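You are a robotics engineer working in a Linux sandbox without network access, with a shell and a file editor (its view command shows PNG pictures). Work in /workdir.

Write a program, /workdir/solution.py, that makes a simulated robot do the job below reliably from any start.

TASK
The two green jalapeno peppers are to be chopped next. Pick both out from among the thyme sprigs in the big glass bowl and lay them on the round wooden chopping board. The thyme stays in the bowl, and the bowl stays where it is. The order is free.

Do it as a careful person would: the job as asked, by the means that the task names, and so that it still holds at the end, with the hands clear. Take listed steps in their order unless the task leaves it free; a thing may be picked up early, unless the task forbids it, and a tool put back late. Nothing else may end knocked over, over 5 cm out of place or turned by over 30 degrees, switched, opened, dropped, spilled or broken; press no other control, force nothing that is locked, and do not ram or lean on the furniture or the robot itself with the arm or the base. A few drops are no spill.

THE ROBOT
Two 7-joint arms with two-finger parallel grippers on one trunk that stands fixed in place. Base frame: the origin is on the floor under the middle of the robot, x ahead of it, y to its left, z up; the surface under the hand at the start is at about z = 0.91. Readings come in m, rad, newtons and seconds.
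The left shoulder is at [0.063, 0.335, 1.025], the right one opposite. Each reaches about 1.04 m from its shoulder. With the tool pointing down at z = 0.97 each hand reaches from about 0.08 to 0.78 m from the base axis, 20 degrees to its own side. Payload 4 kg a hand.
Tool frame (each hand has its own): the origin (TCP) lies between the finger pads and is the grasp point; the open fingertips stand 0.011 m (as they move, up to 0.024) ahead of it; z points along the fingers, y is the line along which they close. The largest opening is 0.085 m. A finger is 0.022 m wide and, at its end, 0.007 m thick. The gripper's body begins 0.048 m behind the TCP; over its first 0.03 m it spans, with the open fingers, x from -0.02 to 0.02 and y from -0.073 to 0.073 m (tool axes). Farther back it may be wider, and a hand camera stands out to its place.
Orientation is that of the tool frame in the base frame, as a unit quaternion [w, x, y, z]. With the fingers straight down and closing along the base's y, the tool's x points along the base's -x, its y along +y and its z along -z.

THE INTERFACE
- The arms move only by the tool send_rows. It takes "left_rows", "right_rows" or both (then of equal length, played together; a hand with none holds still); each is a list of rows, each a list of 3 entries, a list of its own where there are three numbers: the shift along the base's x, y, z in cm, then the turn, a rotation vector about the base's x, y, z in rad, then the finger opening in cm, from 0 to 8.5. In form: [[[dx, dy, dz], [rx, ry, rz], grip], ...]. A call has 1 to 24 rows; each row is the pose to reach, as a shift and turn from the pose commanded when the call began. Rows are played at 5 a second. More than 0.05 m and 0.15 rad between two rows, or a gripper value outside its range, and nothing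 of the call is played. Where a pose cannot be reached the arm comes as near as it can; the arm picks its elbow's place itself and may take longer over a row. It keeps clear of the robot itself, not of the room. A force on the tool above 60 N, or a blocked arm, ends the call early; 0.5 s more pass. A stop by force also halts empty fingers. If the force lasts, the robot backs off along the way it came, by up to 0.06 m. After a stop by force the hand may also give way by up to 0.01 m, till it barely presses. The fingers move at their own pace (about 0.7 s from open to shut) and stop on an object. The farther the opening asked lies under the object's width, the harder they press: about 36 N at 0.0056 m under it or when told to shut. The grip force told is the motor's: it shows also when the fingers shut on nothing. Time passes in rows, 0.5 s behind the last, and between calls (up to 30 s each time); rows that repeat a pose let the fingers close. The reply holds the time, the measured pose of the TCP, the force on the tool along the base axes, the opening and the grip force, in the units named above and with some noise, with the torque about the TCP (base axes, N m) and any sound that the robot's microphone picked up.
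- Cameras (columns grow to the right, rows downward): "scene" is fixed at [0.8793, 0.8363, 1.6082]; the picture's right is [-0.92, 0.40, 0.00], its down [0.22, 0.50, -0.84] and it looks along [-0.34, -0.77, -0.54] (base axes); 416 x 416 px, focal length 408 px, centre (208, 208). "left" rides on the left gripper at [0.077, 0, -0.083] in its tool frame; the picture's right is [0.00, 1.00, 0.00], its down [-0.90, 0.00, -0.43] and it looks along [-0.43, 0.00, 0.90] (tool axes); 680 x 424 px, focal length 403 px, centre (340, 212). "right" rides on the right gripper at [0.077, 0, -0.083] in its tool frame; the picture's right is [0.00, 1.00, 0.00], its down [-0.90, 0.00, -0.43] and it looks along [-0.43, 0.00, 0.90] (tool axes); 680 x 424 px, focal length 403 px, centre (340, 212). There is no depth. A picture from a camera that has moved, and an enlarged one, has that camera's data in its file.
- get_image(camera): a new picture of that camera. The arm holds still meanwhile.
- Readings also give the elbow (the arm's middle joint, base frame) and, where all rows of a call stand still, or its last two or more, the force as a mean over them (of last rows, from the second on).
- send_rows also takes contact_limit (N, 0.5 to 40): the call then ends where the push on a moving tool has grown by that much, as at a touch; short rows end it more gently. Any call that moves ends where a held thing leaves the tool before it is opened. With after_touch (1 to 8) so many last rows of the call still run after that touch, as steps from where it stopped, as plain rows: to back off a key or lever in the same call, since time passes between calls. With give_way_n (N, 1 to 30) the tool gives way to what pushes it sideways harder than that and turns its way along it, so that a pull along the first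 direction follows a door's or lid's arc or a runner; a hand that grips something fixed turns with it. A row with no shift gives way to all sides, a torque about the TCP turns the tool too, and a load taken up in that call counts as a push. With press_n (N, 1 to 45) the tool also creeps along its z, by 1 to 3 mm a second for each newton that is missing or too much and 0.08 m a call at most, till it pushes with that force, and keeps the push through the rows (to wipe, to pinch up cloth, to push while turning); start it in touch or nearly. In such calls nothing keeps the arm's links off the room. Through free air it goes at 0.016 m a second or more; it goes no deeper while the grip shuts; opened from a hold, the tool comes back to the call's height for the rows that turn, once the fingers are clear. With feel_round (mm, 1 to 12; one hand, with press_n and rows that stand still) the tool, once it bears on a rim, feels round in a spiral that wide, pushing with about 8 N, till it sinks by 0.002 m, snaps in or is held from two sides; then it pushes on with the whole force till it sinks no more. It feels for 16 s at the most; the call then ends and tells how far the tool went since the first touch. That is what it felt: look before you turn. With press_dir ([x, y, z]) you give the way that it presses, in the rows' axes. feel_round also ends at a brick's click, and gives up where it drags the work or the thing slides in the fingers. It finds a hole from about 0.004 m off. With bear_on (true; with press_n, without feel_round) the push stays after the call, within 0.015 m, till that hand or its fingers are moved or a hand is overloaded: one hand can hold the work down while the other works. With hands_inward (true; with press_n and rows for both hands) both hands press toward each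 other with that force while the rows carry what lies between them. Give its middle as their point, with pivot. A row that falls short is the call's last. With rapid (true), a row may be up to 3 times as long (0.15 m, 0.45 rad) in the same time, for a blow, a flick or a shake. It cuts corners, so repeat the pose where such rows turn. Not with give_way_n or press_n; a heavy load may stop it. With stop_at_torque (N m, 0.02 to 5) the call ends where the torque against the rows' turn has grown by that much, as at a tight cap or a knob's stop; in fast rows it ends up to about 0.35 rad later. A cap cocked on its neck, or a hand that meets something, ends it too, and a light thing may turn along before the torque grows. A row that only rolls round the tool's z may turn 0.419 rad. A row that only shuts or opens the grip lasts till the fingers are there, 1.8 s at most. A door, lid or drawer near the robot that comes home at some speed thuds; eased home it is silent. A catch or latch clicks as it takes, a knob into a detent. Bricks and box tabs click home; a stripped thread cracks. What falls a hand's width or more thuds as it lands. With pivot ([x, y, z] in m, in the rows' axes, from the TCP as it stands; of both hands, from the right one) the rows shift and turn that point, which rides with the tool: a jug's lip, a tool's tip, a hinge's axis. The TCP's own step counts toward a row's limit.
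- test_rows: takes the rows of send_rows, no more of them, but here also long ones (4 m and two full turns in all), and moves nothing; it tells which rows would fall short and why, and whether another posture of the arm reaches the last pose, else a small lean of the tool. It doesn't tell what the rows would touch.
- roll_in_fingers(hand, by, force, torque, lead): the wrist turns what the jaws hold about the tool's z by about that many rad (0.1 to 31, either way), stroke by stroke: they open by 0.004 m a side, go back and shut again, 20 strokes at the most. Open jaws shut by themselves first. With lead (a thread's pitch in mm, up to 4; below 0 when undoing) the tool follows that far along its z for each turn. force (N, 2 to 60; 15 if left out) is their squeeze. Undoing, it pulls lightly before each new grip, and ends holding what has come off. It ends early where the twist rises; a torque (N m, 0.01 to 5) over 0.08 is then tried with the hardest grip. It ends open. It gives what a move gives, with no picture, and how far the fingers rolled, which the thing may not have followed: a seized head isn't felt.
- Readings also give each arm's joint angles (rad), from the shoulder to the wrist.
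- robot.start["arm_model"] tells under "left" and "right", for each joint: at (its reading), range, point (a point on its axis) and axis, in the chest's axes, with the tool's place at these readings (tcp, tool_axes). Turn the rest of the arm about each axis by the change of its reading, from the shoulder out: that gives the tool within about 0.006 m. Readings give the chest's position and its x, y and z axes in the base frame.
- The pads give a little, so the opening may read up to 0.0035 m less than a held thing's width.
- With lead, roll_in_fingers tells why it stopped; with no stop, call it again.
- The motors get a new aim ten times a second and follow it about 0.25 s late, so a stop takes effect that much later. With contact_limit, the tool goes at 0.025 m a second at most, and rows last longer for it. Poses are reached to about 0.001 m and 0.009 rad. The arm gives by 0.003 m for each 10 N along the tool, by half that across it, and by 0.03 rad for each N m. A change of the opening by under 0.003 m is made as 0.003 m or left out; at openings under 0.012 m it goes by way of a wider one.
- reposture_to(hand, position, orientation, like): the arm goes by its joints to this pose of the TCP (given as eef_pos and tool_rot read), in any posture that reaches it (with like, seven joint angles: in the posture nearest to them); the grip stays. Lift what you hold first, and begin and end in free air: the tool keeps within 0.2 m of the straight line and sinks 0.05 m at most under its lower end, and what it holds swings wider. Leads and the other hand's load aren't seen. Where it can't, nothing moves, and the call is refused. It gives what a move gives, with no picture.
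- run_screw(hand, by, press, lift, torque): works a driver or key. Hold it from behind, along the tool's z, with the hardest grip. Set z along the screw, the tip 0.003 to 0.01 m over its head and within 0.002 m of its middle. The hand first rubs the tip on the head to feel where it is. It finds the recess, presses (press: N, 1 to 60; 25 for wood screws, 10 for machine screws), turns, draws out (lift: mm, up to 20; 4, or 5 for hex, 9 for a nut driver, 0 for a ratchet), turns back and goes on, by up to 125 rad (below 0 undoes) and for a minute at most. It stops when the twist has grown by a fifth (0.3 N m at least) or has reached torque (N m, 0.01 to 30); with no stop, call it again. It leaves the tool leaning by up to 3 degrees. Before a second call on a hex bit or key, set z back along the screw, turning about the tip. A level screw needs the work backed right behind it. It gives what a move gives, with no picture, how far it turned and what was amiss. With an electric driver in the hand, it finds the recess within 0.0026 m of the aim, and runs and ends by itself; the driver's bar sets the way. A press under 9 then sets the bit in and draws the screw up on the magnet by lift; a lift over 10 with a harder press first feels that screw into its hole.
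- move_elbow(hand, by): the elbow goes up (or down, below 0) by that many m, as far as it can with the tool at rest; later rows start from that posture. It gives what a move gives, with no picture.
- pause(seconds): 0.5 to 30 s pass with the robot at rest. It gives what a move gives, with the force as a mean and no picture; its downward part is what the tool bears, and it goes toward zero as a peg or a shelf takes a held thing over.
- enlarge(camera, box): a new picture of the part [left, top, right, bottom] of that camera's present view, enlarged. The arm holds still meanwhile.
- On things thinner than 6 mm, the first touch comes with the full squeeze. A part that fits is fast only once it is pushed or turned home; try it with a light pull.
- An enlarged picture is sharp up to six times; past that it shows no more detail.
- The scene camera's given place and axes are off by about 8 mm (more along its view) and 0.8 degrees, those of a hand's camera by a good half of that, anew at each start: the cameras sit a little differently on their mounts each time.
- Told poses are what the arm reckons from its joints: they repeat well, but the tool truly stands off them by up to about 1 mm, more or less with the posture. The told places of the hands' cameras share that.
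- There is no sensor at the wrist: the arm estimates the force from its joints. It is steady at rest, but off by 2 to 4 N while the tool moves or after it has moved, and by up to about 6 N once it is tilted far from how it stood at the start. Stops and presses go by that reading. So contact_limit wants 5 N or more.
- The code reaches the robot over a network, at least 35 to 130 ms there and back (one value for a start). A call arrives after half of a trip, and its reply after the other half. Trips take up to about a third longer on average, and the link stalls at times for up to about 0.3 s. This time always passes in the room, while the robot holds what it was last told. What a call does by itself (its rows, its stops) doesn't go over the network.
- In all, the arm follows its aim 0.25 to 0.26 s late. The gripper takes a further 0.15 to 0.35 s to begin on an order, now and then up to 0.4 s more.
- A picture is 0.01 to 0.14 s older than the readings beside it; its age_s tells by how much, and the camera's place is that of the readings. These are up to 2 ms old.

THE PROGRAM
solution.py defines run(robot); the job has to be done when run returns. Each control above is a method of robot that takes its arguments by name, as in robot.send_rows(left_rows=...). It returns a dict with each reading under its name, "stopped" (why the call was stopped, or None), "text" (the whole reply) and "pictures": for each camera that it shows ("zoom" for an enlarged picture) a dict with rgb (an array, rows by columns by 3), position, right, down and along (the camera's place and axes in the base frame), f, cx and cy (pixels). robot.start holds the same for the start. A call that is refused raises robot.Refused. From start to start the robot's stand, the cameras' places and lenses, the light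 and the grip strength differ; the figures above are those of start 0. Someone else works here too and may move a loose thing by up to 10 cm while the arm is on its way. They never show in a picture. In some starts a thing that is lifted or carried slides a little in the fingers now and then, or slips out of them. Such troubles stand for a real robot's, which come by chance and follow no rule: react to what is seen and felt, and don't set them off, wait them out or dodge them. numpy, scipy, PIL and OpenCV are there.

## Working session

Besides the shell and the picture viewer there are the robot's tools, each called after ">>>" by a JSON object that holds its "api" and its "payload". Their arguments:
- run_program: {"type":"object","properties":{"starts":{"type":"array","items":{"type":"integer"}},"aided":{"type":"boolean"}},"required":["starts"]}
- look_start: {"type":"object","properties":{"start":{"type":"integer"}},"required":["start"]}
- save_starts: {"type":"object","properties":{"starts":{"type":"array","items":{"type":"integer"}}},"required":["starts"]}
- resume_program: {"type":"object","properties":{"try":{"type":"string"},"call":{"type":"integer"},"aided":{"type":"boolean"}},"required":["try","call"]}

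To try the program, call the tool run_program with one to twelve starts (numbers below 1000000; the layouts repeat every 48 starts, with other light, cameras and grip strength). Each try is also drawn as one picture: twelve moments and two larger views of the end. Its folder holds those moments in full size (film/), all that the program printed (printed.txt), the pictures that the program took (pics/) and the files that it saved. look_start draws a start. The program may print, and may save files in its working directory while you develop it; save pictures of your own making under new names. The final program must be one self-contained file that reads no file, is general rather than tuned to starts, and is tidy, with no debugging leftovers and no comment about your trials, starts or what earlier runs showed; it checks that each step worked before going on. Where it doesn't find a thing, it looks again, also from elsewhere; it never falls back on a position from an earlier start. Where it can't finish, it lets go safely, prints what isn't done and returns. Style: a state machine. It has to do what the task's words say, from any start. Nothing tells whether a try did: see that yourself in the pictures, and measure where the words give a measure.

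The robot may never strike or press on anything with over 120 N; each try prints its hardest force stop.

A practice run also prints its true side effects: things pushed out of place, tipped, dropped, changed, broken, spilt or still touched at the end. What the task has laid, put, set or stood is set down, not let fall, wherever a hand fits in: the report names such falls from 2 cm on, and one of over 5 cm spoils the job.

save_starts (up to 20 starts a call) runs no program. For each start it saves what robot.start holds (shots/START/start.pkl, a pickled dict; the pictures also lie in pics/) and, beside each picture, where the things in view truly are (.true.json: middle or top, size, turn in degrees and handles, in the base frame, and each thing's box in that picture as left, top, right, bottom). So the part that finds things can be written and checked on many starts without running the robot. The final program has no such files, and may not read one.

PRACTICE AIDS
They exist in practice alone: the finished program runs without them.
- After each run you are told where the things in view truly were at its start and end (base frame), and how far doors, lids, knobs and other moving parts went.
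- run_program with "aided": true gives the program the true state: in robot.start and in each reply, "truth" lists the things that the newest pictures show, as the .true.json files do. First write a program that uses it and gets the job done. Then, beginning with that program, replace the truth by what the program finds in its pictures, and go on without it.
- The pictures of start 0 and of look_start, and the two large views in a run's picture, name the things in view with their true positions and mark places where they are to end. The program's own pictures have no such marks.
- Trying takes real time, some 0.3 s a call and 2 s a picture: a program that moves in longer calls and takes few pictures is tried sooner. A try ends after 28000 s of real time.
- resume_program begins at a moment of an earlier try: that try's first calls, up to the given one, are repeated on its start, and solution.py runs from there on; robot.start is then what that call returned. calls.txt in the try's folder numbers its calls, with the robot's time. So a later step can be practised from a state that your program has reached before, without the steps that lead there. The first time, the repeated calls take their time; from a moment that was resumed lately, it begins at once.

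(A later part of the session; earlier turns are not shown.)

View /workdir/runs/011_start21/film.png

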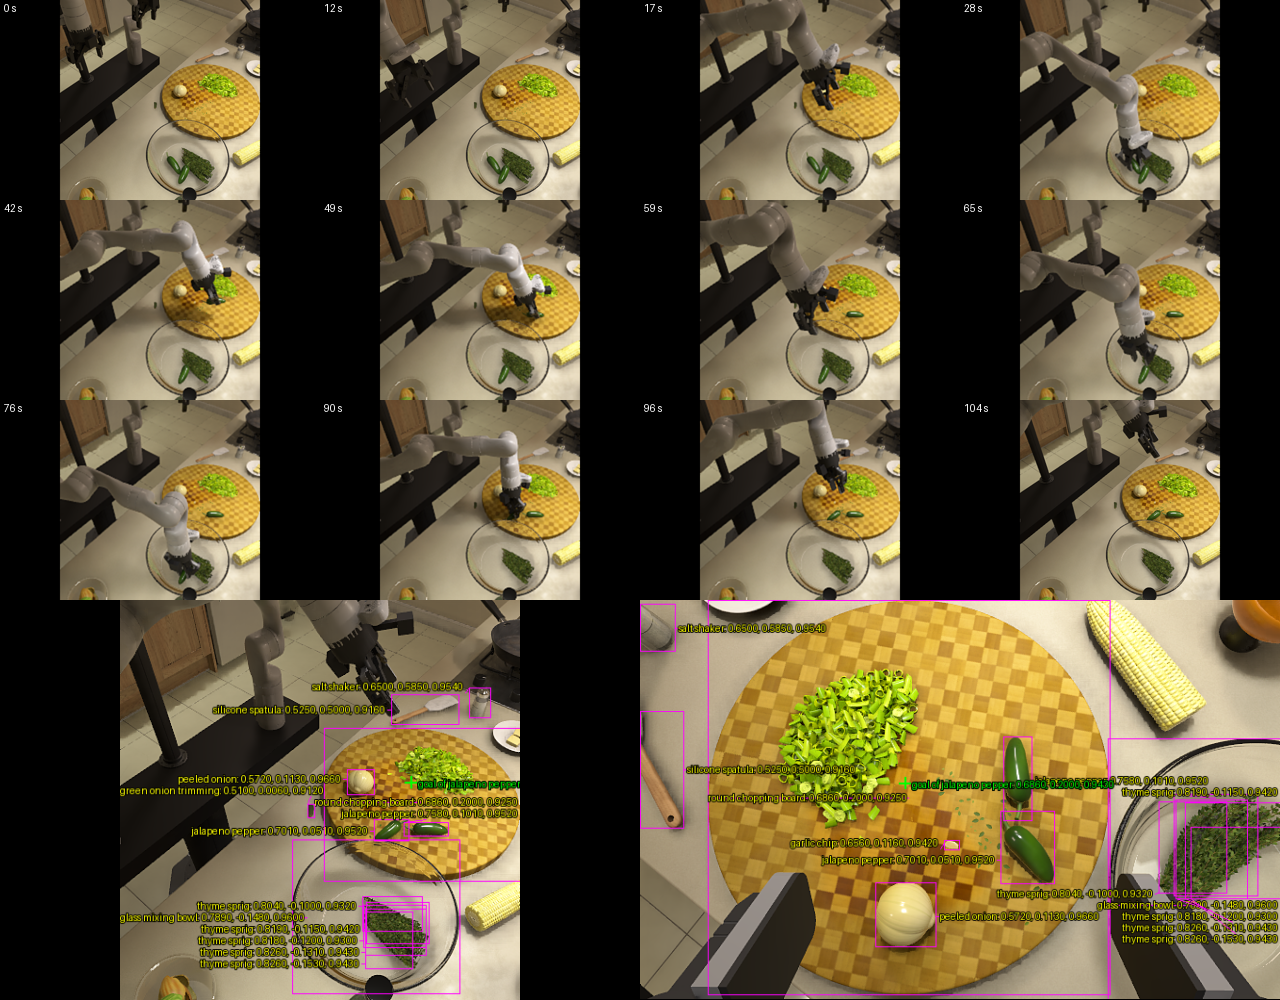

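```bash
cd /workdir && ls && cat build.sh && wc -l parts/* && cat parts/a_head.py
```

```text
aided1.py
build.sh
data.py
dump.py
ed.py
feat.py
hist.py
lib.py
mont.py
parts
pics
replay.py
runs
shots
show.py
solution.py
start0
t1.py
t2.py
t3.py
t4.py
t5.py
t6.py
t7.py
t8.py
thy.py
tr.py
v
#!/bin/bash
cd /workdir
cat parts/[a-e]_*.py > lib.py
cat lib.py "$@" > solution.py
python -c "import solution" && wc -l solution.py
  218 parts/a_head.py
  289 parts/b_see.py
   99 parts/c_plan.py
  137 parts/d_arm.py
  275 parts/e_job.py
   41 parts/z_dev.py
 1059 total
"""Pick the two jalapenos out of the glass bowl and lay them on the round chopping board.

The right arm does the work. The scene camera tells roughly where bowl and board stand,
and the hand camera measures everything else. The state machine is the class Job.
Lengths are in m and angles in rad, in the base frame unless said otherwise.
"""
from collections import Counter
from dataclasses import dataclass, replace
from enum import Enum, auto
from itertools import product

import cv2
import numpy as np
from scipy.ndimage import distance_transform_edt, map_coordinates
from scipy.spatial.transform import Rotation

# Shapes of the things.
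TABLE_Z = 0.91
BOARD_Z = TABLE_Z + 0.030
BOARD_RADIUS = 0.228
RIM_Z = TABLE_Z + 0.100
RIM_RADIUS = 0.145
FLOOR_Z = TABLE_Z + 0.007
WALL_Z = TABLE_Z + np.array([0.007, 0.024, 0.035, 0.060, 0.081, 0.100])
WALL_INSIDE = np.array([0.084, 0.095, 0.104, 0.124, 0.133, 0.139])
WALL_OUTSIDE = np.array([0.100, 0.113, 0.122, 0.139, 0.147, 0.150])
WALL_SLOPE = 1.0
PEPPER_COUNT = 2
PEPPER_RADIUS = 0.013
PEPPER_HALF_LENGTH = 0.036
STEM_LENGTH = 0.024
BULKY_HEIGHT = 0.06
LEAST_LIKENESS = 0.58

# Shape of the right arm; the camera's place is in the tool frame.
SHOULDER = np.array([0.06, -0.33, 1.025])
UPPER_ARM, FOREARM, HAND_LENGTH = 0.421, 0.314, 0.3095
WRIST_REACH = UPPER_ARM + FOREARM - 0.011
CAMERA_PLACE = np.array([0.077, 0.0, -0.083])
CAMERA_PITCH = 0.444
PAD_HALF_WIDTH = 0.011
PAD_THICKNESS = 0.007
FINGER_THICKNESS = 0.013
MOST_ROWS = 24

# How the work is done.
WORKSPACE, WORKSPACE_SPREAD = np.array([0.62, 0.0, TABLE_Z]), 0.48
WIDE_OPEN = 0.085
PICK_OPENING = 0.039
SQUEEZE_STEP = 0.0031
THINNEST_GRIP, THICKEST_GRIP = 0.017, 0.032
SLACK_GRIP_N, FIRM_GRIP_N = 3.0, 5.0
TOUCH_N = 6.0
TIP_GAP = 0.0015
NEAR, HOVER = 0.032, 0.09
CARRY_Z = RIM_Z + 0.047
TRAVEL_Z = RIM_Z + 0.11
BOARD_MARGIN = 0.045
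MOST_VISITS = 20

UP = np.array([0.0, 0.0, 1.0])


# ---------------------------------------------------------------- geometry

def heading(angle):
    return np.array([np.cos(angle), np.sin(angle), 0.0])


def at_height(point, z):
    return np.array([point[0], point[1], z])


def flat_distance(points, other):
    return np.linalg.norm((np.asarray(points) - other)[..., :2], axis=-1)


def wrapped(angle, period=2 * np.pi):
    return (angle + period / 2) % period - period / 2


def bearing(point, origin=SHOULDER):
    return np.arctan2(point[1] - origin[1], point[0] - origin[0])


def turning(vector):
    return Rotation.from_rotvec(vector).as_matrix()


def leaning(direction, angle):
    """Turn that swings downward fingers toward a direction."""
    return turning(heading(direction - np.pi / 2) * angle)


def downward(yaw):
    """Tool axes with the fingers straight down and the camera toward yaw."""
    return turning(UP * yaw) @ np.diag([1.0, -1.0, -1.0])


def lattice(xs, ys, zs):
    return np.array(list(product(xs, ys, zs)), float)


@dataclass(frozen=True, eq=False)
class Pose:
    position: np.ndarray
    axes: np.ndarray

    def to_base(self, points):
        return points @ self.axes.T + self.position

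    def shifted(self, by):
        return Pose(self.position + by, self.axes)

    def backed(self, distance):
        return self.shifted(-distance * self.axes[:, 2])

    def turned(self, turn):
        return Pose(self.position, turn @ self.axes)

    def way_to(self, other):
        turn = Rotation.from_matrix(other.axes @ self.axes.T).as_rotvec()
        return other.position - self.position, turn

    def steps_to(self, other, step):
        shift, turn = self.way_to(other)
        count = int(max(np.linalg.norm(shift) / step, np.linalg.norm(turn) / 0.12)) + 1
        return [self.shifted(part * shift).turned(turning(part * turn)) for part in np.arange(1, count + 1) / count]


def reachable(pose):
    """Whether the arm, elbow up, reaches a pose with some room left in its joints."""
    to_wrist = pose.backed(HAND_LENGTH).position - SHOULDER
    span = np.linalg.norm(to_wrist)
    if not 0.30 < span < WRIST_REACH:
        return False
    direction = np.arctan2(to_wrist[1], to_wrist[0])
    slope = (np.arcsin(to_wrist[2] / span)
             - np.arccos((FOREARM ** 2 + span ** 2 - UPPER_ARM ** 2) / (2 * FOREARM * span)))
    forearm = heading(direction) * np.cos(slope) + UP * np.sin(slope)
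    roll = wrapped(np.arctan2(pose.axes[1, 1], pose.axes[0, 1]) + np.pi / 2 - direction)
    return forearm @ pose.axes[:, 2] > np.cos(1.9) and abs(roll) < 2.5


def within_reach(pose):
    """The pose, leaning away from the shoulder as far as is needed to reach it."""
    leant = (pose.turned(leaning(bearing(pose.position), angle)) for angle in np.arange(0.0, 1.0, 0.02))
    return next(filter(reachable, leant), pose)


def raised(pose, z):
    return within_reach(pose.shifted(UP * max(0.0, z - pose.position[2])))


def viewing_pose(target, height):
    """Pose from which the hand camera looks down at a target as steeply as the arm allows."""
    direction = bearing(target)
    for slant in np.arange(0.0, 1.0, 0.03):
        axes = leaning(direction, CAMERA_PITCH + slant) @ downward(direction)
        camera = target + height * (UP - np.tan(slant) * heading(direction))
        pose = Pose(camera - axes @ CAMERA_PLACE, axes)
        if reachable(pose):
            break
    return pose


def tip_reach(opening):
    """How far the fingertips stand ahead of the TCP."""
    return 0.024 - 0.013 * (opening / WIDE_OPEN) ** 2.6


def fingertip_points(opening):
    """Outer corners of both fingers' ends in the tool frame."""
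    tip, edges = tip_reach(opening), (-PAD_HALF_WIDTH, PAD_HALF_WIDTH)
    pad, back = opening / 2 + PAD_THICKNESS, opening / 2 + FINGER_THICKNESS
    return np.vstack([lattice(edges, (-pad, pad), [tip]), lattice(edges, (-back, back), [tip - 0.007])])


# In the tool frame: the fingers' ends over their whole stroke on a pepper,
STROKE_POINTS = np.vstack([fingertip_points(PICK_OPENING), fingertip_points(2 * PEPPER_RADIUS)])
# the parts of the open fingers that dip in among the things,
FINGER_POINTS = lattice((-PAD_HALF_WIDTH, 0.0, PAD_HALF_WIDTH),
                        np.outer((-1, 1), PICK_OPENING / 2 + np.array([0.003, FINGER_THICKNESS])).flat,
                        (0.0, 0.018))
# a held pepper, with its stem at either end,
HELD_POINTS = np.vstack([
    lattice(np.linspace(-1, 1, 5) * PEPPER_HALF_LENGTH, (-PEPPER_RADIUS, PEPPER_RADIUS), [0.014]),
    lattice(np.linspace(-1, 1, 9) * (PEPPER_HALF_LENGTH + STEM_LENGTH), [0.0], [0.014]),
])
# and the outline of knuckles, body, plug, flange, camera and wrist housing.
HAND_POINTS = np.vstack([
    lattice((-0.015, 0.015), (-0.053, 0.053), [-0.02]),
    lattice((-0.02, 0.02), (-0.068, 0.068), (-0.06, -0.09)),
    lattice([-0.055], (-0.018, 0.018), (-0.083, -0.10, -0.12)),
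    lattice((-0.036, 0.036), (-0.036, 0.036), (-0.10, -0.14, -0.18)),
    lattice((0.064, 0.098), (-0.025, 0.025), (-0.082, -0.115)),
    lattice([0.076], (-0.045, 0.045), [-0.137]),
])


def gap_to_bowl(points, bowl, inside):
    """Least distance of some points from the bowl's wall; negative beyond it."""
    radius, z = flat_distance(points, bowl), points[..., 2]
    if inside:
        sideways = np.interp(z, WALL_Z, WALL_INSIDE) - radius
    else:
        sideways = radius - np.interp(z, WALL_Z, WALL_OUTSIDE)
    over_rim = np.hypot(np.maximum(sideways, 0), z - RIM_Z)
    return np.where(z > RIM_Z, over_rim, np.sin(WALL_SLOPE) * sideways).min(axis=-1)


class Ground(Enum):
    """What a pepper lies on; the value is that surface's height."""
    BOWL = FLOOR_Z
    BOARD = BOARD_Z
    TABLE = TABLE_Z
```

```bash
cd /workdir && cat parts/b_see.py
```

```text
# ---------------------------------------------------------------- seeing

def blurred(image, sigma):
    return cv2.GaussianBlur(image.astype(np.float32), (0, 0), sigma)


def morphed(image, operation, size):
    disc = cv2.getStructuringElement(cv2.MORPH_ELLIPSE, (size, size))
    return cv2.morphologyEx(image.astype(np.float32), operation, disc)


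def matched(image, kernel):
    return cv2.filter2D(image.astype(np.float32), -1, kernel.astype(np.float32), borderType=cv2.BORDER_CONSTANT)


class Grid:
    """A level square of cells round a middle; rows go along x and columns along y."""

    def __init__(self, middle, half_size, cell=0.002):
        self.cell = cell
        steps = np.arange(-round(half_size / cell), round(half_size / cell) + 1) * cell
        self.half_size = steps[-1]
        self.points = middle + np.stack(np.broadcast_arrays(steps[:, None], steps[None, :], 0.0), axis=-1)

    def read(self, values, points):
        index = (points - self.points[0, 0])[..., :2] / self.cell
        return map_coordinates(values, np.moveaxis(index, -1, 0), order=1, mode="nearest")

    def peak(self, values):
        index = np.unravel_index(np.argmax(values), values.shape)
        return self.points[index], values[index]

    def distance_from(self, mask):
        """Each cell's distance from a region; negative within it."""
        if not mask.any():
            return np.ones(mask.shape)
        return (distance_transform_edt(~mask) - distance_transform_edt(mask)) * self.cell


def colour_cast(*pictures):
    """A camera's colour cast, from the pale parts of its pictures."""
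    colours = np.vstack([picture["rgb"][::8, ::8].reshape(-1, 3) for picture in pictures]).astype(float)
    most, least = colours.max(axis=1), colours.min(axis=1)
    pale = colours[(least > 0.55 * most) & (most > 80) & (most < 250)]
    return np.median(np.vstack([pale / pale[:, 1:2], np.ones(3)]), axis=0)


class View:
    """A picture, freed of its colour cast, with its camera."""

    def __init__(self, picture, cast, camera_shift=0.0):
        self.rgb = (picture["rgb"] / cast).astype(np.float32)
        self.position = np.asarray(picture["position"]) + camera_shift
        self.axes = np.array([picture["right"], picture["down"], picture["along"]]).T
        self.focal = picture["f"]
        self.centre = np.array([picture["cx"], picture["cy"]]) - 0.5
        self.unhidden = np.ones(self.rgb.shape[:2], np.uint8)
        red, green, blue = cv2.split(np.log(blurred(self.rgb, 1.0) + 8))
        self.green_over_red, self.green_over_blue = green - red, green - blue
        self.red_clipped, self.green_clipped, _ = np.moveaxis(blurred(picture["rgb"], 1.0) > 236, -1, 0)

    def pixels(self, points):
        local = (points - self.position) @ self.axes
        return self.centre + self.focal * local[..., :2] / np.maximum(local[..., 2:], 0.02)

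    def read(self, image, points):
        where = np.moveaxis(self.pixels(points)[..., ::-1], -1, 0)
        return map_coordinates(image.astype(np.float32), where, order=1, mode="nearest")

    def from_above(self, image, grid):
        where = self.pixels(grid.points).astype(np.float32)
        return cv2.remap(image.astype(np.float32), where, None, cv2.INTER_LINEAR)

    def shows(self, grid):
        return self.from_above(self.unhidden, grid) > 0.99

    def hide(self, corners):
        """Leave out what a convex body covers."""
        cv2.fillConvexPoly(self.unhidden, cv2.convexHull(self.pixels(corners).astype(np.int32)), 0)

    def ray(self, point):
        return (point - self.position) / np.linalg.norm(point - self.position)

    def slid_to(self, point, z):
        """The place at height z that looks the same as a point."""
        ray = self.ray(point)
        return point + ray * (z - point[2]) / ray[2]

    def green(self):
        return (self.green_over_red > 0.1) & (self.green_over_blue > 0.2) & ~self.red_clipped

    def wooden(self):
        reddish = (self.green_over_red < -0.03) | self.red_clipped
        return reddish & (self.green_over_blue > np.where(self.green_clipped, 0.25, 0.48))

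    def bare(self, ground):
        """Where the picture shows a ground with nothing on it."""
        if ground is Ground.BOARD:
            return self.wooden()
        return np.maximum(self.green_over_blue, self.green_over_blue - self.green_over_red) < 0.33


def mount_error(views, poses):
    """How far the hand camera sits from its told place, in tool axes, by the open pads' outline."""
    tip, sides = tip_reach(WIDE_OPEN), (-WIDE_OPEN / 2, WIDE_OPEN / 2)
    edge = np.vstack([lattice(np.linspace(-0.009, 0.009, 10), sides, [tip]),
                      lattice([-PAD_HALF_WIDTH], sides, tip - np.linspace(0.002, 0.018, 10))])
    error = np.zeros(3)
    for step, count, blur in ((0.0015, 11, 2.5), (0.0004, 6, 1.0)):
        steps = np.arange(-count, count + 1) * step
        guesses = error + lattice(steps, steps, steps)
        points, to_gap = edge - guesses[:, None], np.sign(edge) * (0, -step, 0)
        score = -100 * np.square(guesses).sum(axis=1)
        for view, pose in zip(views, poses):
            light = blurred(np.log(view.rgb.max(axis=2) + 10), blur)
            rise = view.read(light, pose.to_base(points + to_gap)) - view.read(light, pose.to_base(points - to_gap))
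            score += np.tanh(rise / 0.5).mean(axis=1)
        error = guesses[np.argmax(score)]
    return error


def find_board(view, near, spread):
    """Middle of the board's top, by its round wooden outline, or None."""
    grid = Grid(at_height(near, BOARD_Z), spread + BOARD_RADIUS + 0.03, 0.004)
    wood = (2 * view.from_above(view.wooden(), grid) - 1) * view.shows(grid)
    beyond = flat_distance(Grid(np.zeros(3), BOARD_RADIUS + 0.03, grid.cell).points, 0) - BOARD_RADIUS
    outline = -np.sign(beyond) * (np.abs(beyond) < 0.025)
    middle, score = grid.peak(matched(wood, outline / np.abs(outline).sum()))
    return middle if score > 0.35 else None


def find_bowl(view, near, spread):
    """Middle of the bowl's floor, by its rim's thin dark line round something green, or None."""
    grid = Grid(at_height(near, RIM_Z - 0.002), spread + RIM_RADIUS + 0.02)
    light = np.log(view.from_above(blurred(view.rgb.mean(axis=2), 0.6), grid) + 20)
    shown = morphed(view.shows(grid), cv2.MORPH_ERODE, 9)

    def fetched(image, offset):
        shift = np.float32([[1, 0, -offset[1] / grid.cell], [0, 1, -offset[0] / grid.cell]])
        return cv2.warpAffine(image, shift, image.shape[::-1])

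    votes = []
    for angle in np.linspace(0, np.pi, 32, endpoint=False):
        out = heading(angle)
        dip = np.minimum(fetched(light, 0.006 * out), fetched(light, -0.006 * out)) - light
        line = morphed(np.clip(dip / 0.25, 0, 1) * shown, cv2.MORPH_DILATE, 3)
        votes.append((fetched(line, RIM_RADIUS * out) + fetched(line, -RIM_RADIUS * out)) / 2)
    below = Grid(at_height(near, FLOOR_Z + PEPPER_RADIUS), grid.half_size)
    filled = cv2.blur(view.from_above(view.green(), below), (90, 90)) > 0.03
    middle, score = grid.peak(blurred(np.mean(votes, axis=0), 0.8) * filled)
    return at_height(middle, FLOOR_Z) if score > 0.3 else None


@dataclass(frozen=True, eq=False)
class Pepper:
    middle: np.ndarray
    yaw: float
    likeness: float
    view: View
    ground: Ground = None


def pod_distance(offsets, yaw):
    """Distance from a pod's outline as seen from above; negative within it."""
    along = np.abs(offsets @ heading(yaw)) - (PEPPER_HALF_LENGTH - PEPPER_RADIUS)
    return np.hypot(np.maximum(along, 0), offsets @ heading(yaw + np.pi / 2)) - PEPPER_RADIUS


def pepper_skin(view, grid):
    """From 0 to 1, how deeply green and free of leafy texture each cell is."""
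    light = np.log(np.minimum(blurred(view.from_above(view.rgb[..., 1], grid), 0.6), 110) + 15)
    leafy = blurred(morphed(light, cv2.MORPH_BLACKHAT, 7), 2.5)
    green = view.from_above(view.green_over_red * view.green() * view.unhidden, grid)
    skin = np.clip((green - leafy - 0.11) / 0.14, 0, 1)
    without_glints = morphed(skin, cv2.MORPH_CLOSE, 15)
    return np.where(leafy < 0.06, without_glints, skin)


def find_peppers(view, near, spread):
    """The peppers that a view shows round a point, taken to lie at that point's height."""
    grid = Grid(near, spread)
    skin = blurred(pepper_skin(view, Grid(near, grid.half_size, grid.cell / 2)), 0.8)[::2, ::2]
    yaws = np.linspace(0, np.pi, 18, endpoint=False)
    fits = []
    for yaw in yaws:
        distance = pod_distance(Grid(np.zeros(3), 0.05).points, yaw)
        body, halo = distance < -0.002, (distance > 0.004) & (distance < 0.010)
        fits.append(matched(skin, body / body.sum() - 0.7 * halo / halo.sum()))
    fit, best_yaw = np.max(fits, axis=0), yaws[np.argmax(fits, axis=0)]

    peppers = []
    while fit.max() > LEAST_LIKENESS:
        middle, likeness = grid.peak(fit)
        peppers.append(Pepper(middle, best_yaw.flat[np.argmax(fit)], likeness, view))
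        fit[pod_distance(grid.points - middle, peppers[-1].yaw) < 0.008] = 0

    for _ in range(2):
        distances = [pod_distance(grid.points - pepper.middle, pepper.yaw) for pepper in peppers]
        for index, distance in enumerate(distances):
            own = (distance < 0.006) & (distance <= np.min(distances, axis=0))
            points, weights = grid.points[own], skin[own] + 1e-6
            spreads = np.cov(points.T, aweights=weights)
            peppers[index] = replace(peppers[index], middle=np.average(points, axis=0, weights=weights),
                                     yaw=0.5 * np.arctan2(2 * spreads[0, 1], spreads[0, 0] - spreads[1, 1]))
    return peppers


def sight_peppers(view, bowl, board):
    """The peppers that a view shows, each on its ground; those behind the glass are left out."""
    ahead = view.slid_to(view.position + view.axes[:, 2], BOARD_Z)
    peppers = []
    for pepper in find_peppers(view, ahead, 0.36):
        on = {ground: view.slid_to(pepper.middle, ground.value + PEPPER_RADIUS) for ground in Ground}
        if flat_distance(on[Ground.BOWL], bowl) < WALL_OUTSIDE[1]:
            if flat_distance(view.slid_to(pepper.middle, RIM_Z), bowl) > WALL_INSIDE[-1] - PEPPER_RADIUS:
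                continue
            ground = Ground.BOWL
        else:
            ground = Ground.BOARD if flat_distance(on[Ground.BOARD], board) < BOARD_RADIUS else Ground.TABLE
        peppers.append(replace(pepper, middle=on[ground], ground=ground))
    return peppers


def height_over_ground(pepper, sightings):
    """How high a pepper lies, by where the lines of sight to it meet; None if they are too few."""
    same = [other for other in sightings if flat_distance(other.middle, pepper.middle) < 0.018]
    rays = [other.view.ray(other.middle) for other in same]
    if min(one @ other for one in rays for other in rays) > np.cos(0.2):
        return None
    across = [np.eye(3) - np.outer(ray, ray) for ray in rays]
    crossing = np.linalg.solve(sum(across), sum(part @ other.middle for part, other in zip(across, same)))
    return crossing[2] - pepper.middle[2]


def gather(sighted):
    """The peppers in several views; each ground's are taken from the view that shows them best."""
    peppers = []
    for ground in Ground:
        groups = [[pepper for pepper in group if pepper.ground is ground] for group in sighted]
        for pepper in max(groups, key=lambda group: sum(-one.view.ray(one.middle)[2] for one in group)):
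            height = height_over_ground(pepper, sum(groups, []))
            if ground is Ground.TABLE and (height is None or abs(height) > 0.015):
                continue
            if ground is Ground.BOWL and height is not None and height > 0.009:
                middle = pepper.view.slid_to(pepper.middle, pepper.middle[2] + min(height, 0.05))
                pepper = replace(pepper, middle=middle)
            peppers.append(pepper)
    return sorted(peppers, key=lambda one: (one.ground is Ground.TABLE, -one.likeness))[:PEPPER_COUNT]


def rides_along(before, after):
    """Whether leaves keep their place in the hand camera's picture while the hand moves."""
    first, second = (blurred(view.rgb[..., 1], 1.5) - blurred(view.rgb[..., 1], 6) for view in (before, after))
    energy = np.sqrt(blurred(first * first, 8) * blurred(second * second, 8))
    alike = blurred(first * second, 8) > 0.8 * energy + 2
    return np.count_nonzero(alike & before.green() & after.green() & (after.unhidden > 0)) > 2500


class Clutter:
    """Map of what lies about on a ground. Wide things, and what is unseen, are taken to be tall."""

    def __init__(self, ground, grid, taken):
        self.ground, self.grid, self.taken = ground, grid, taken
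        self.from_things = grid.distance_from(taken)
        self.from_bulky = grid.distance_from(morphed(morphed(taken, cv2.MORPH_CLOSE, 5), cv2.MORPH_OPEN, 19) > 0)

    @classmethod
    def seen(cls, view, ground, grid, but=None):
        """What a view shows on a ground, but for one pepper."""
        free = view.from_above(view.bare(ground) * view.unhidden, grid) > 0.5
        if but is not None:
            free |= pod_distance(grid.points - but.middle, but.yaw) < 0.005
        return cls(ground, grid, blurred(free, 1.0) < 0.5)

    def with_newcomers(self, view):
        """The map together with the sizeable things that a later view shows."""
        covered = view.from_above(~view.bare(self.ground) * view.unhidden, self.grid)
        return Clutter(self.ground, self.grid, self.taken | (morphed(covered, cv2.MORPH_OPEN, 9) > 0.5))

    def room(self, points):
        """Least distance of some points near the ground from any thing."""
        return self.grid.read(self.from_things, points).min(axis=-1)

    def headroom(self, points):
        """Least distance of some higher points from the bulky things."""
        over = points[..., 2] - self.ground.value - BULKY_HEIGHT
        return np.maximum(self.grid.read(self.from_bulky, points), over).min(axis=-1)
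```

```bash
cd /workdir && cat parts/c_plan.py parts/d_arm.py
```

```text
# ---------------------------------------------------------------- planning

def lack(value, wanted):
    """Cost of a distance under the wanted one: 1 where nothing is left of it."""
    return np.square(np.maximum(1 - value / wanted, 0))


@dataclass(frozen=True, eq=False)
class Grasp:
    """The fingers come down to entry, draw the pepper off the wall if need be, and shut at pose."""
    pepper: Pepper
    entry: Pose
    pose: Pose
    room: float
    cost: float

    def moved_to(self, pepper):
        shift = pepper.middle - self.pepper.middle
        return replace(self, pepper=pepper, entry=self.entry.shifted(shift), pose=self.pose.shifted(shift))


def straddling_poses(pepper):
    """Poses with the fingers down on both sides of a pepper, each with the cost of its lean."""
    for flip, pitch, roll in product((0, np.pi), np.linspace(-0.63, 0.63, 19), np.linspace(-0.48, 0.48, 25)):
        yaw = pepper.yaw + flip
        pose = Pose(pepper.middle, leaning(yaw + np.pi / 2, roll) @ leaning(yaw, pitch) @ downward(yaw))
        too_low = pepper.middle[2] - PEPPER_RADIUS + TIP_GAP - pose.to_base(STROKE_POINTS)[:, 2].min()
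        pose = pose.backed(too_low / -pose.axes[2, 2])
        if reachable(pose.backed(0.015)):
            yield pose, pitch ** 2 + 5 * roll ** 2


def overreach(pose, shifts):
    """By how much the wrist would be out of reach if a pose were shifted."""
    wrists = pose.backed(HAND_LENGTH).position + shifts
    return np.maximum(np.linalg.norm(wrists - SHOULDER, axis=-1) - WRIST_REACH, 0)


def plan_grasp(pepper, bowl, board, failed):
    """The grasp that keeps best clear of wall and things and of where grasps have failed, or None."""
    clutter = Clutter.seen(pepper.view, pepper.ground, Grid(pepper.middle, 0.14), but=pepper)
    in_bowl = pepper.ground is Ground.BOWL
    offsets = lattice(np.linspace(-0.012, 0.012, 9), np.linspace(-0.006, 0.006, 9), [0.0])
    offset_cost = 0.25 * np.square(offsets[:, :2] / (0.015, 0.004)).sum(axis=1)
    shifts = offsets @ turning(UP * pepper.yaw).T
    farther = flat_distance(board, SHOULDER) - BOARD_RADIUS / 4 - flat_distance(pepper.middle, SHOULDER)
    to_laying = heading(bearing(pepper.middle)) * farther + UP * (BOARD_Z - pepper.ground.value)

    best = None
    for pose, lean_cost in straddling_poses(pepper):
        tips, fingers, hand = (pose.to_base(points) + shifts[:, None]
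                               for points in (STROKE_POINTS, FINGER_POINTS, HAND_POINTS))
        room = clutter.room(fingers)
        in_wall = np.maximum(TIP_GAP - gap_to_bowl(tips, bowl, in_bowl), 0)
        headroom = gap_to_bowl(hand, bowl, in_bowl)
        if not in_bowl:
            headroom = np.minimum(headroom, clutter.headroom(hand))
        cost = (lean_cost + offset_cost + lack(room, 0.008) + 150 * in_wall + lack(headroom, 0.02)
                + 10 * overreach(pose, to_laying)
                + 2 * flat_distance(pose.to_base(CAMERA_PLACE), bowl if in_bowl else board)
                + sum(flat_distance(pose.position + shifts, place) < 0.005 for place in failed))
        cost[(headroom < 0.006) | (in_wall > (0.011 if in_bowl else 0.0))] = np.inf
        index = np.argmin(cost)
        if cost[index] < (best.cost if best else np.inf):
            pose, inward = pose.shifted(shifts[index]), heading(bearing(bowl, pepper.middle))
            best = Grasp(pepper, entry=pose.shifted(UP * in_wall[index] / np.cos(WALL_SLOPE)),
                         pose=pose.shifted(inward * in_wall[index] / np.sin(WALL_SLOPE)),
                         room=room[index], cost=cost[index])
    return best


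def laying_room(pose, shifts, clutter, bowl):
    """How far the hand and its pepper would keep from the things round them if a pose were shifted."""
    low, hand = (pose.to_base(points) + shifts[..., None, :]
                 for points in (np.vstack([HELD_POINTS, FINGER_POINTS]), HAND_POINTS))
    return np.min([clutter.room(low), clutter.headroom(hand), gap_to_bowl(hand, bowl, False)], axis=0)


def plan_laying(grasp, aim, clutter, bowl, board):
    """Pose in which the held pepper lies level on a free part of the board near an aim, or None."""
    height = grasp.pose.position[2] - grasp.pepper.middle[2] + PEPPER_RADIUS
    spots = Grid(board + UP * height, BOARD_RADIUS, 0.01).points
    spots = spots[flat_distance(spots, board) < BOARD_RADIUS - 1.5 * BOARD_MARGIN]
    spot_cost = flat_distance(spots, aim) / 0.06
    shifts = spots - grasp.pose.position

    choices = []
    for turn in np.linspace(-1.6, 1.6, 17):
        pose = grasp.pose.turned(turning(UP * turn))
        room = laying_room(pose, shifts, clutter, bowl)
        cost = spot_cost + 6 * lack(room, 0.035) + np.square(overreach(pose, shifts) / 0.06) + 0.1 * abs(turn)
        cost[room < 0.003] = np.inf
        index = np.argmin(cost)
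        pose = within_reach(pose.shifted(shifts[index]))
        if np.isfinite(cost[index]) and reachable(pose):
            choices.append((cost[index], pose))
    return min(choices, key=lambda choice: choice[0])[1] if choices else None


# ---------------------------------------------------------------- moving

class Blocked(Exception):
    """The arm did not get to where it was sent."""


class Arm:
    """The right arm with its fingers and its camera."""

    def __init__(self, robot):
        self.robot = robot
        self.readings = robot.start
        self.opening = WIDE_OPEN
        self.cast = np.ones(3)
        self.mount_error = np.zeros(3)

    @staticmethod
    def pose_in(readings):
        turn = Rotation.from_quat(np.roll(readings["right_tool_rot"], -1))
        return Pose(np.array(readings["right_eef_pos"]), turn.as_matrix())

    @property
    def pose(self):
        return self.pose_in(self.readings)

    @property
    def width(self):
        return self.readings["right_gripper_width"]

    @property
    def grip_force(self):
        return self.readings["right_finger_force"]

    def short_of(self, goal):
        """How far the hand is from a pose, with a turn counted as its swing at the camera."""
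        shift, turn = self.pose.way_to(goal)
        return max(np.linalg.norm(shift), 0.1 * np.linalg.norm(turn))

    def reposture(self, hand, pose, joints):
        """Bring an arm to a pose, in a posture near the given one if it can; tell whether it went."""
        orientation = np.roll(Rotation.from_matrix(pose.axes).as_quat(), 1).tolist()
        for posture in ({"like": joints}, {}):
            try:
                self.readings = self.robot.reposture_to(hand=hand, position=pose.position.tolist(),
                                                        orientation=orientation, **posture)
            except self.robot.Refused:
                continue
            return not self.readings["stopped"]
        return False

    def send(self, ways, **options):
        rows = [[(100 * shift).tolist(), turn.tolist(), 100 * self.opening] for shift, turn in ways]
        self.readings = self.robot.send_rows(right_rows=rows, **options)
        return self.readings["stopped"]

    def follow(self, goals, step, **options):
        """Go through some poses in straight lines; tell why the hand was stopped, if it was."""
        path = [self.pose]
        for goal in goals:
            path += path[-1].steps_to(goal, step)
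        for first in range(1, len(path), MOST_ROWS):
            stopped = self.send([self.pose.way_to(pose) for pose in path[first:first + MOST_ROWS]], **options)
            if stopped:
                return stopped
        return None

    def travel(self, *goals, step=0.035):
        """Go through free air; False if the load left the fingers on the way."""
        stopped = self.follow(goals, step)
        if not stopped and self.short_of(goals[-1]) > 0.004:
            stopped = self.follow(goals[-1:], step)
        if stopped and "left the tool" in stopped:
            return False
        if stopped or self.short_of(goals[-1]) > 0.008:
            raise Blocked(stopped or "a pose is out of reach")
        return True

    def feel_toward(self, goal, step, expected):
        """Go on to a pose until the hand touches something; tell how far short of it that was.

        A touch earlier than expected counts only if it holds the hand a second time.
        """
        short = self.short_of(goal)
        while True:
            touched = self.follow([goal], step, contact_limit=TOUCH_N)
            progress, short = short - self.short_of(goal), self.short_of(goal)
            if not touched or short < expected or progress < 0.0015:
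                return short

    def open_to(self, opening):
        self.opening = opening
        self.send([(np.zeros(3), np.zeros(3))] * 2)

    def squeeze(self):
        """Shut the fingers bit by bit until they press gently and steadily; tell whether on a pepper's width."""
        for _ in range(16):
            force = self.grip_force
            opening = self.opening - SQUEEZE_STEP if force < FIRM_GRIP_N else self.opening
            if opening < THINNEST_GRIP:
                break
            self.open_to(opening)
            if force >= FIRM_GRIP_N and abs(self.grip_force - force) < 1.5:
                return self.width < THICKEST_GRIP
        return False

    def picture(self):
        return self.robot.get_image(camera="right")["pictures"]["right"]

    def calibrate(self):
        """Measure the camera's colour cast and its place on its mount, with the fingers wide open."""
        pictures = [self.robot.start["pictures"]["right"], self.picture()]
        self.cast = colour_cast(*pictures)
        self.mount_error = mount_error([View(picture, self.cast) for picture in pictures],
                                       [self.pose_in(self.robot.start), self.pose])

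    def look(self, holding=False):
        """A view from the hand camera, without what the fingers and a held pepper cover."""
        view = View(self.picture(), self.cast, self.pose.axes @ self.mount_error)
        inner = self.width / 2 - 0.002
        finger = np.vstack([lattice((-0.014, 0.014), (inner, inner + 0.017), [tip_reach(self.width) + 0.002]),
                            lattice((-0.022, 0.022), (inner, 0.078), [-0.035])])
        for side in (-1, 1):
            view.hide(self.pose.to_base(finger * (1, side, 1)))
        if holding:
            view.hide(self.pose.to_base(lattice((-0.05, 0.05), (-0.017, 0.017), (0.0, 0.035))))
        return view

    def look_at(self, target, height):
        self.opening = WIDE_OPEN
        self.travel(viewing_pose(target, height))
        return self.look()

    def sees_pepper_between_pads(self, view):
        between = lattice(np.linspace(-0.008, 0.008, 9), np.linspace(-0.008, 0.008, 9), [0.012])
        return view.read(view.green(), self.pose.to_base(between)).mean() > 0.4
```

```bash
cd /workdir && cat parts/e_job.py parts/z_dev.py
```

```text
# ---------------------------------------------------------------- the job

class State(Enum):
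    PREPARE = auto()
    LOCATE = auto()
    SURVEY = auto()
    SEARCH = auto()
    CHOOSE = auto()
    APPROACH = auto()
    GRIP = auto()
    LIFT = auto()
    CARRY = auto()
    LAY = auto()
    PUT_BACK = auto()
    RELEASE = auto()
    VERIFY = auto()
    RECOVER = auto()
    GIVE_UP = auto()
    END = auto()


class Job:
    """Each state is a method of the same name, which checks its own work and names the next state."""

    def __init__(self, robot):
        self.robot = robot
        self.arm = Arm(robot)
        self.visits = Counter()
        self.overviews = self.take_overviews()
        self.bowl = self.board = self.board_clutter = None
        self.sighted = []
        self.peppers = []
        self.laid = []
        self.failed = []
        self.grasp = self.laying = None
        self.holding = False
        self.trouble = "the steps went round without end"

    def run(self):
        state = State.PREPARE
        while state is not State.END:
            self.visits[state] += 1
            if self.visits[state] > MOST_VISITS:
                state = State.GIVE_UP
            try:
                state = getattr(self, state.name.lower())()
            except (Blocked, self.robot.Refused) as error:
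                state = self.setback(f"the arm was held up ({error})", State.RECOVER)

    def setback(self, trouble, next_state):
        self.trouble = trouble
        return next_state

    def misgrip(self, trouble, next_state):
        self.failed.append(self.grasp.entry.position)
        return self.setback(trouble, next_state)

    def take_overviews(self):
        """Views of the whole counter, one at a time: the scene camera's and the hand's by turns."""
        for y in (-0.15, 0.15, -0.4, 0.0, 0.3, -0.28):
            picture = self.robot.get_image(camera="scene")["pictures"]["scene"]
            yield View(picture, colour_cast(picture))
            yield self.arm.look_at(WORKSPACE + (0.06, y, 0.0), 0.52)

    def toward_bowl(self, distance):
        return heading(bearing(self.bowl, self.board)) * distance

    def look_at_board(self):
        return self.arm.look_at(self.board + self.toward_bowl(0.06), 0.43)

    def look_at_held_pepper(self):
        """A view from the hand, or None if the pepper is no longer both felt and seen in it."""
        view = self.arm.look(holding=True)
        self.holding = (self.arm.sees_pepper_between_pads(view)
                        and (self.arm.grip_force > SLACK_GRIP_N or self.arm.squeeze()))
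        return view if self.holding else None

    def slipped(self):
        return self.setback("a pepper slipped out of the fingers", State.RELEASE)

    def prepare(self):
        """Park the left arm, and give the right one a posture in which its wrist can turn both ways."""
        self.arm.reposture("left", Pose(np.array([0.36, 0.40, 1.2]), downward(-2.3)), [-0.2, 0, 0, 1.4, 0, 1.7, 2.5])
        ready = Pose(np.array([0.5, -0.25, 1.2]), leaning(0.0, CAMERA_PITCH) @ downward(0.0))
        if not self.arm.reposture("right", ready, [0.2, 0, 0, 1.4, 0, 1.3, 0]):
            self.arm.travel(self.arm.pose.shifted(UP * 0.04))
            raise Blocked("it found no way to its working posture")
        if self.arm.width < WIDE_OPEN - 0.001:
            self.arm.open_to(WIDE_OPEN)
        self.arm.calibrate()
        return State.LOCATE

    def locate(self):
        """Find roughly where board and bowl stand."""
        while self.board is None or self.bowl is None:
            view = next(self.overviews, None)
            if view is None:
                return self.setback("the bowl or the board was not found", State.GIVE_UP)
            if self.board is None:
                self.board = find_board(view, WORKSPACE, WORKSPACE_SPREAD)
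            if self.bowl is None:
                self.bowl = find_bowl(view, WORKSPACE, WORKSPACE_SPREAD)
        return State.SURVEY

    def survey(self):
        """Measure board, bowl and peppers anew from above."""
        over_board = self.look_at_board()
        self.board = find_board(over_board, self.board, 0.15)
        if self.board is None:
            return self.setback("the board was not where it seemed to be", State.LOCATE)
        between = self.arm.look_at(self.bowl - self.toward_bowl(0.12), 0.38)
        over_bowl = self.arm.look_at(self.bowl, 0.38)
        expected, self.bowl = self.bowl, find_bowl(over_bowl, self.bowl, 0.15)
        if self.bowl is None or flat_distance(self.bowl, expected) > 0.05:
            return self.setback("the bowl was not where it seemed to be", State.LOCATE)

        self.board_clutter = Clutter.seen(over_board, Ground.BOARD, Grid(self.board, BOARD_RADIUS + 0.05))
        self.sighted = [sight_peppers(view, self.bowl, self.board) for view in (over_board, between, over_bowl)]
        self.peppers = gather(self.sighted)
        return State.CHOOSE if len(self.peppers) == PEPPER_COUNT else State.SEARCH

    def search(self):
        """Look for a missing pepper from all round bowl and board."""
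        for middle, radius in ((self.bowl, RIM_RADIUS), (self.board, BOARD_RADIUS)):
            for quarter in range(4):
                side = heading(bearing(middle) + np.pi / 2 * (quarter + self.visits[State.SEARCH] / 2))
                view = self.arm.look_at(middle + radius * side, 0.43)
                self.sighted.append(sight_peppers(view, self.bowl, self.board))
                self.peppers = gather(self.sighted)
                if len(self.peppers) == PEPPER_COUNT:
                    return State.CHOOSE
        return State.CHOOSE

    def choose(self):
        """Take the pepper that is easiest to grip. One that fell on the board or left its middle is laid anew."""
        on_board = [pepper for pepper in self.peppers if pepper.ground is Ground.BOARD]
        on_board.sort(key=lambda pepper: min((flat_distance(pepper.middle, place) for place in self.laid), default=0))
        well_laid = [pepper for pepper in on_board[:len(self.laid)]
                     if flat_distance(pepper.middle, self.board) < BOARD_RADIUS - BOARD_MARGIN]
        self.laid = [pepper.middle for pepper in well_laid]

        grasps = [plan_grasp(pepper, self.bowl, self.board, self.failed)
                  for pepper in self.peppers if pepper not in well_laid]
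        grasps = [grasp for grasp in grasps if grasp and (grasp.room > 0.003 or grasp.pepper not in on_board)]
        if grasps:
            self.grasp = min(grasps, key=lambda grasp: grasp.cost)
            return State.APPROACH
        if len(on_board) == PEPPER_COUNT:
            return State.VERIFY
        if len(self.peppers) == PEPPER_COUNT:
            return self.setback("a pepper lies where the hand has no room to grip it", State.SURVEY)
        return self.setback("a pepper was not found", State.SURVEY if self.visits[State.SEARCH] < 3 else State.GIVE_UP)

    def approach(self):
        """Come over the pepper, and aim again from close by."""
        pepper, hover = self.grasp.pepper, within_reach(self.grasp.entry.backed(HOVER))
        self.arm.opening = PICK_OPENING
        self.arm.travel(raised(hover, TRAVEL_Z), hover)
        for found in find_peppers(self.arm.look(), pepper.middle, 0.1):
            if flat_distance(found.middle, pepper.middle) < 0.01 and abs(wrapped(found.yaw - pepper.yaw, np.pi)) < 0.2:
                self.grasp = self.grasp.moved_to(replace(found, ground=pepper.ground))
                return State.GRIP
        return self.setback("a pepper was no longer where it had been seen", State.SURVEY)

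    def grip(self):
        """Lower the fingers round the pepper, see that it is between them, and shut them gently."""
        self.arm.travel(within_reach(self.grasp.entry.backed(NEAR)), step=0.02)
        for goal in (self.grasp.entry, self.grasp.pose):
            if self.arm.short_of(goal) > 0.002 and self.arm.feel_toward(goal, 0.004, 0.003) > 0.005:
                return self.misgrip("something was in the fingers' way", State.RELEASE)
        if not self.arm.sees_pepper_between_pads(self.arm.look()):
            return self.misgrip("the pepper was not between the fingers", State.RELEASE)
        if not self.arm.squeeze():
            return self.misgrip("the fingers did not shut on one pepper alone", State.RELEASE)
        self.holding = True
        return State.LIFT

    def lift(self):
        """Lift the pepper over the rim's height, and see that no thyme comes with it."""
        views = []
        for z in (self.arm.pose.position[2] + 0.04, CARRY_Z):
            self.arm.travel(raised(self.arm.pose, z), step=0.015)
            views.append(self.look_at_held_pepper())
            if not self.holding:
                return self.slipped()
        if self.grasp.pepper.ground is Ground.BOWL and rides_along(*views):
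            return self.misgrip("thyme came up with the pepper", State.PUT_BACK)
        return State.CARRY

    def carry(self):
        """Take the pepper low across the rim, where the board is under it, to over a free spot."""
        aim = self.board + self.toward_bowl(0.05 + 0.08 * len(self.laid))
        self.laying = plan_laying(self.grasp, aim, self.board_clutter, self.bowl, self.board)
        if self.laying is None:
            return self.misgrip("the board has no free spot within reach", State.PUT_BACK)
        way = [raised(self.laying.backed(NEAR), CARRY_Z)]
        if flat_distance(self.arm.pose.position, self.board) > BOARD_RADIUS:
            edge = at_height(self.board + self.toward_bowl(BOARD_RADIUS - 0.02), CARRY_Z)
            way.insert(0, within_reach(Pose(edge, self.arm.pose.axes)))
        arrived = self.arm.travel(*way, step=0.025)
        view = self.look_at_held_pepper()
        if view is None:
            return self.slipped()
        room = laying_room(self.laying, np.zeros(3), self.board_clutter, self.bowl)
        self.board_clutter = self.board_clutter.with_newcomers(view)
        still_free = laying_room(self.laying, np.zeros(3), self.board_clutter, self.bowl) > room / 2 - 0.004
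        return State.LAY if arrived and still_free else State.CARRY

    def lay(self):
        """Lower the pepper until the board bears it."""
        self.arm.travel(within_reach(self.laying.backed(NEAR)), self.laying.shifted(UP * 0.018), step=0.015)
        if self.look_at_held_pepper() is None:
            return self.slipped()
        short = self.arm.feel_toward(self.laying.shifted(-UP * 0.014), 0.0016, 0.019)
        if not 0.002 < short < 0.03:
            self.arm.travel(raised(self.arm.pose, CARRY_Z), step=0.015)
            return self.misgrip("the board was not felt at its height", State.PUT_BACK)
        self.laid.append(self.arm.pose.position)
        return State.RELEASE

    def put_back(self):
        """Set the held pepper down where it was taken."""
        pose = self.grasp.pose
        self.arm.travel(raised(self.arm.pose, CARRY_Z), raised(pose, CARRY_Z), within_reach(pose.shifted(UP * NEAR)),
                        step=0.02)
        if self.look_at_held_pepper() is None:
            return self.slipped()
        self.arm.feel_toward(pose, 0.003, 0.005)
        return State.RELEASE

    def release(self):
        """Ease the fingers open and draw them back."""
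        if self.arm.opening < PICK_OPENING - 2 * SQUEEZE_STEP:
            self.arm.open_to(self.arm.opening + 1.5 * SQUEEZE_STEP)
        self.arm.open_to(max(self.arm.opening, PICK_OPENING))
        self.holding = False
        if self.arm.pose.position[2] < CARRY_Z - NEAR:
            self.arm.travel(within_reach(self.arm.pose.backed(NEAR)), step=0.01)
        self.arm.travel(raised(self.arm.pose, TRAVEL_Z))
        return State.SURVEY

    def verify(self):
        """See once more, with the hand well clear, that both peppers lie still on the board."""
        now = sight_peppers(self.look_at_board(), self.bowl, self.board)
        earlier = [pepper.middle for pepper in self.sighted[0] + self.peppers]
        resting = [pepper for pepper in now
                   if pepper.ground is Ground.BOARD and flat_distance(earlier, pepper.middle).min() < 0.004]
        if len(resting) >= PEPPER_COUNT:
            print("Both peppers lie on the chopping board.")
            return State.END
        if self.visits[State.VERIFY] % 2 == 0:
            self.laid = [pepper.middle for pepper in resting]
        return self.setback("a pepper does not lie still on the board", State.SURVEY)

    def let_go(self):
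        """Set down what is held and clear the hand, as far as the arm can still move."""
        for step in ([self.put_back] if self.holding else []) + [self.release]:
            try:
                step()
            except (Blocked, self.robot.Refused) as error:
                print(f"While letting go, the arm was held up: {error}")

    def recover(self):
        self.let_go()
        return State.PREPARE if self.visits[State.RECOVER] <= 3 else State.GIVE_UP

    def give_up(self):
        self.let_go()
        count = sum(pepper.ground is Ground.BOARD for pepper in self.peppers)
        print(f"Not done: {count} of {PEPPER_COUNT} peppers were last seen on the board; {self.trouble}.")
        return State.END


def run(robot):
    Job(robot).run()


# ================= dev harness =================
import pickle as _pk, traceback as _tb
class _Spy:
    def __init__(s, robot):
        s.r = robot; s.start = robot.start; s.Refused = robot.Refused; s.log = [('start', robot.start)]; s.tag = ''
    def __getattr__(s, n):
        def f(**k):
            r = getattr(s.r, n)(**k); s.log.append((s.tag, r))
            odd = [key + ':' + str(v)[:90] for key, v in r.items() if 'reach' in key or (key == 'stopped' and v and 'as was asked' not in v)]
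            if odd: print('   !', s.tag, odd)
            return r
        return f
_scenario = None
def run(robot):
    spy = _Spy(robot); job = Job(spy); line = []
    def wrap(name):
        f = getattr(job, name)
        def g():
            spy.tag = name; job.trouble0 = job.trouble; job.trouble = None
            try: nxt = f()
            except (Blocked, robot.Refused) as e:
                line.append(f'{name} BLOCKED {e}'); raise
            x = ''
            if name == 'choose' and nxt is State.APPROACH: x = '(%s c%.1f r%.0f)' % (job.grasp.pepper.ground.name, job.grasp.cost, job.grasp.room * 1000)
            if name == 'grip': x = '(%.0fN)' % job.arm.readings['right_finger_force']
            if name == 'lay': x = '(%.0fmm)' % ((job.arm.pose.position[2] - job.laying.position[2]) * 1000)
            if job.trouble: x += '[%s]' % job.trouble
            else: job.trouble = job.trouble0
            if x or name in ('search', 'verify', 'carry', 'put_back', 'recover'): line.append(name + x)
            return nxt
        setattr(job, name, g)
    for st in State:
        if st is not State.END: wrap(st.name.lower())
    try:
        if _scenario: _scenario(job, spy, line)
        job.run()
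    except Exception: _tb.print_exc(); print(_tb.format_exc())
    finally:
        print(' '.join(line), 't=%.0f' % job.arm.readings['t']); _pk.dump(spy.log, open('log.pkl', 'wb'))
```

```bash
cd /workdir && ./build.sh && tail -5 solution.py
```

```text
1018 solution.py
        return State.END


def run(robot):
    Job(robot).run()
```

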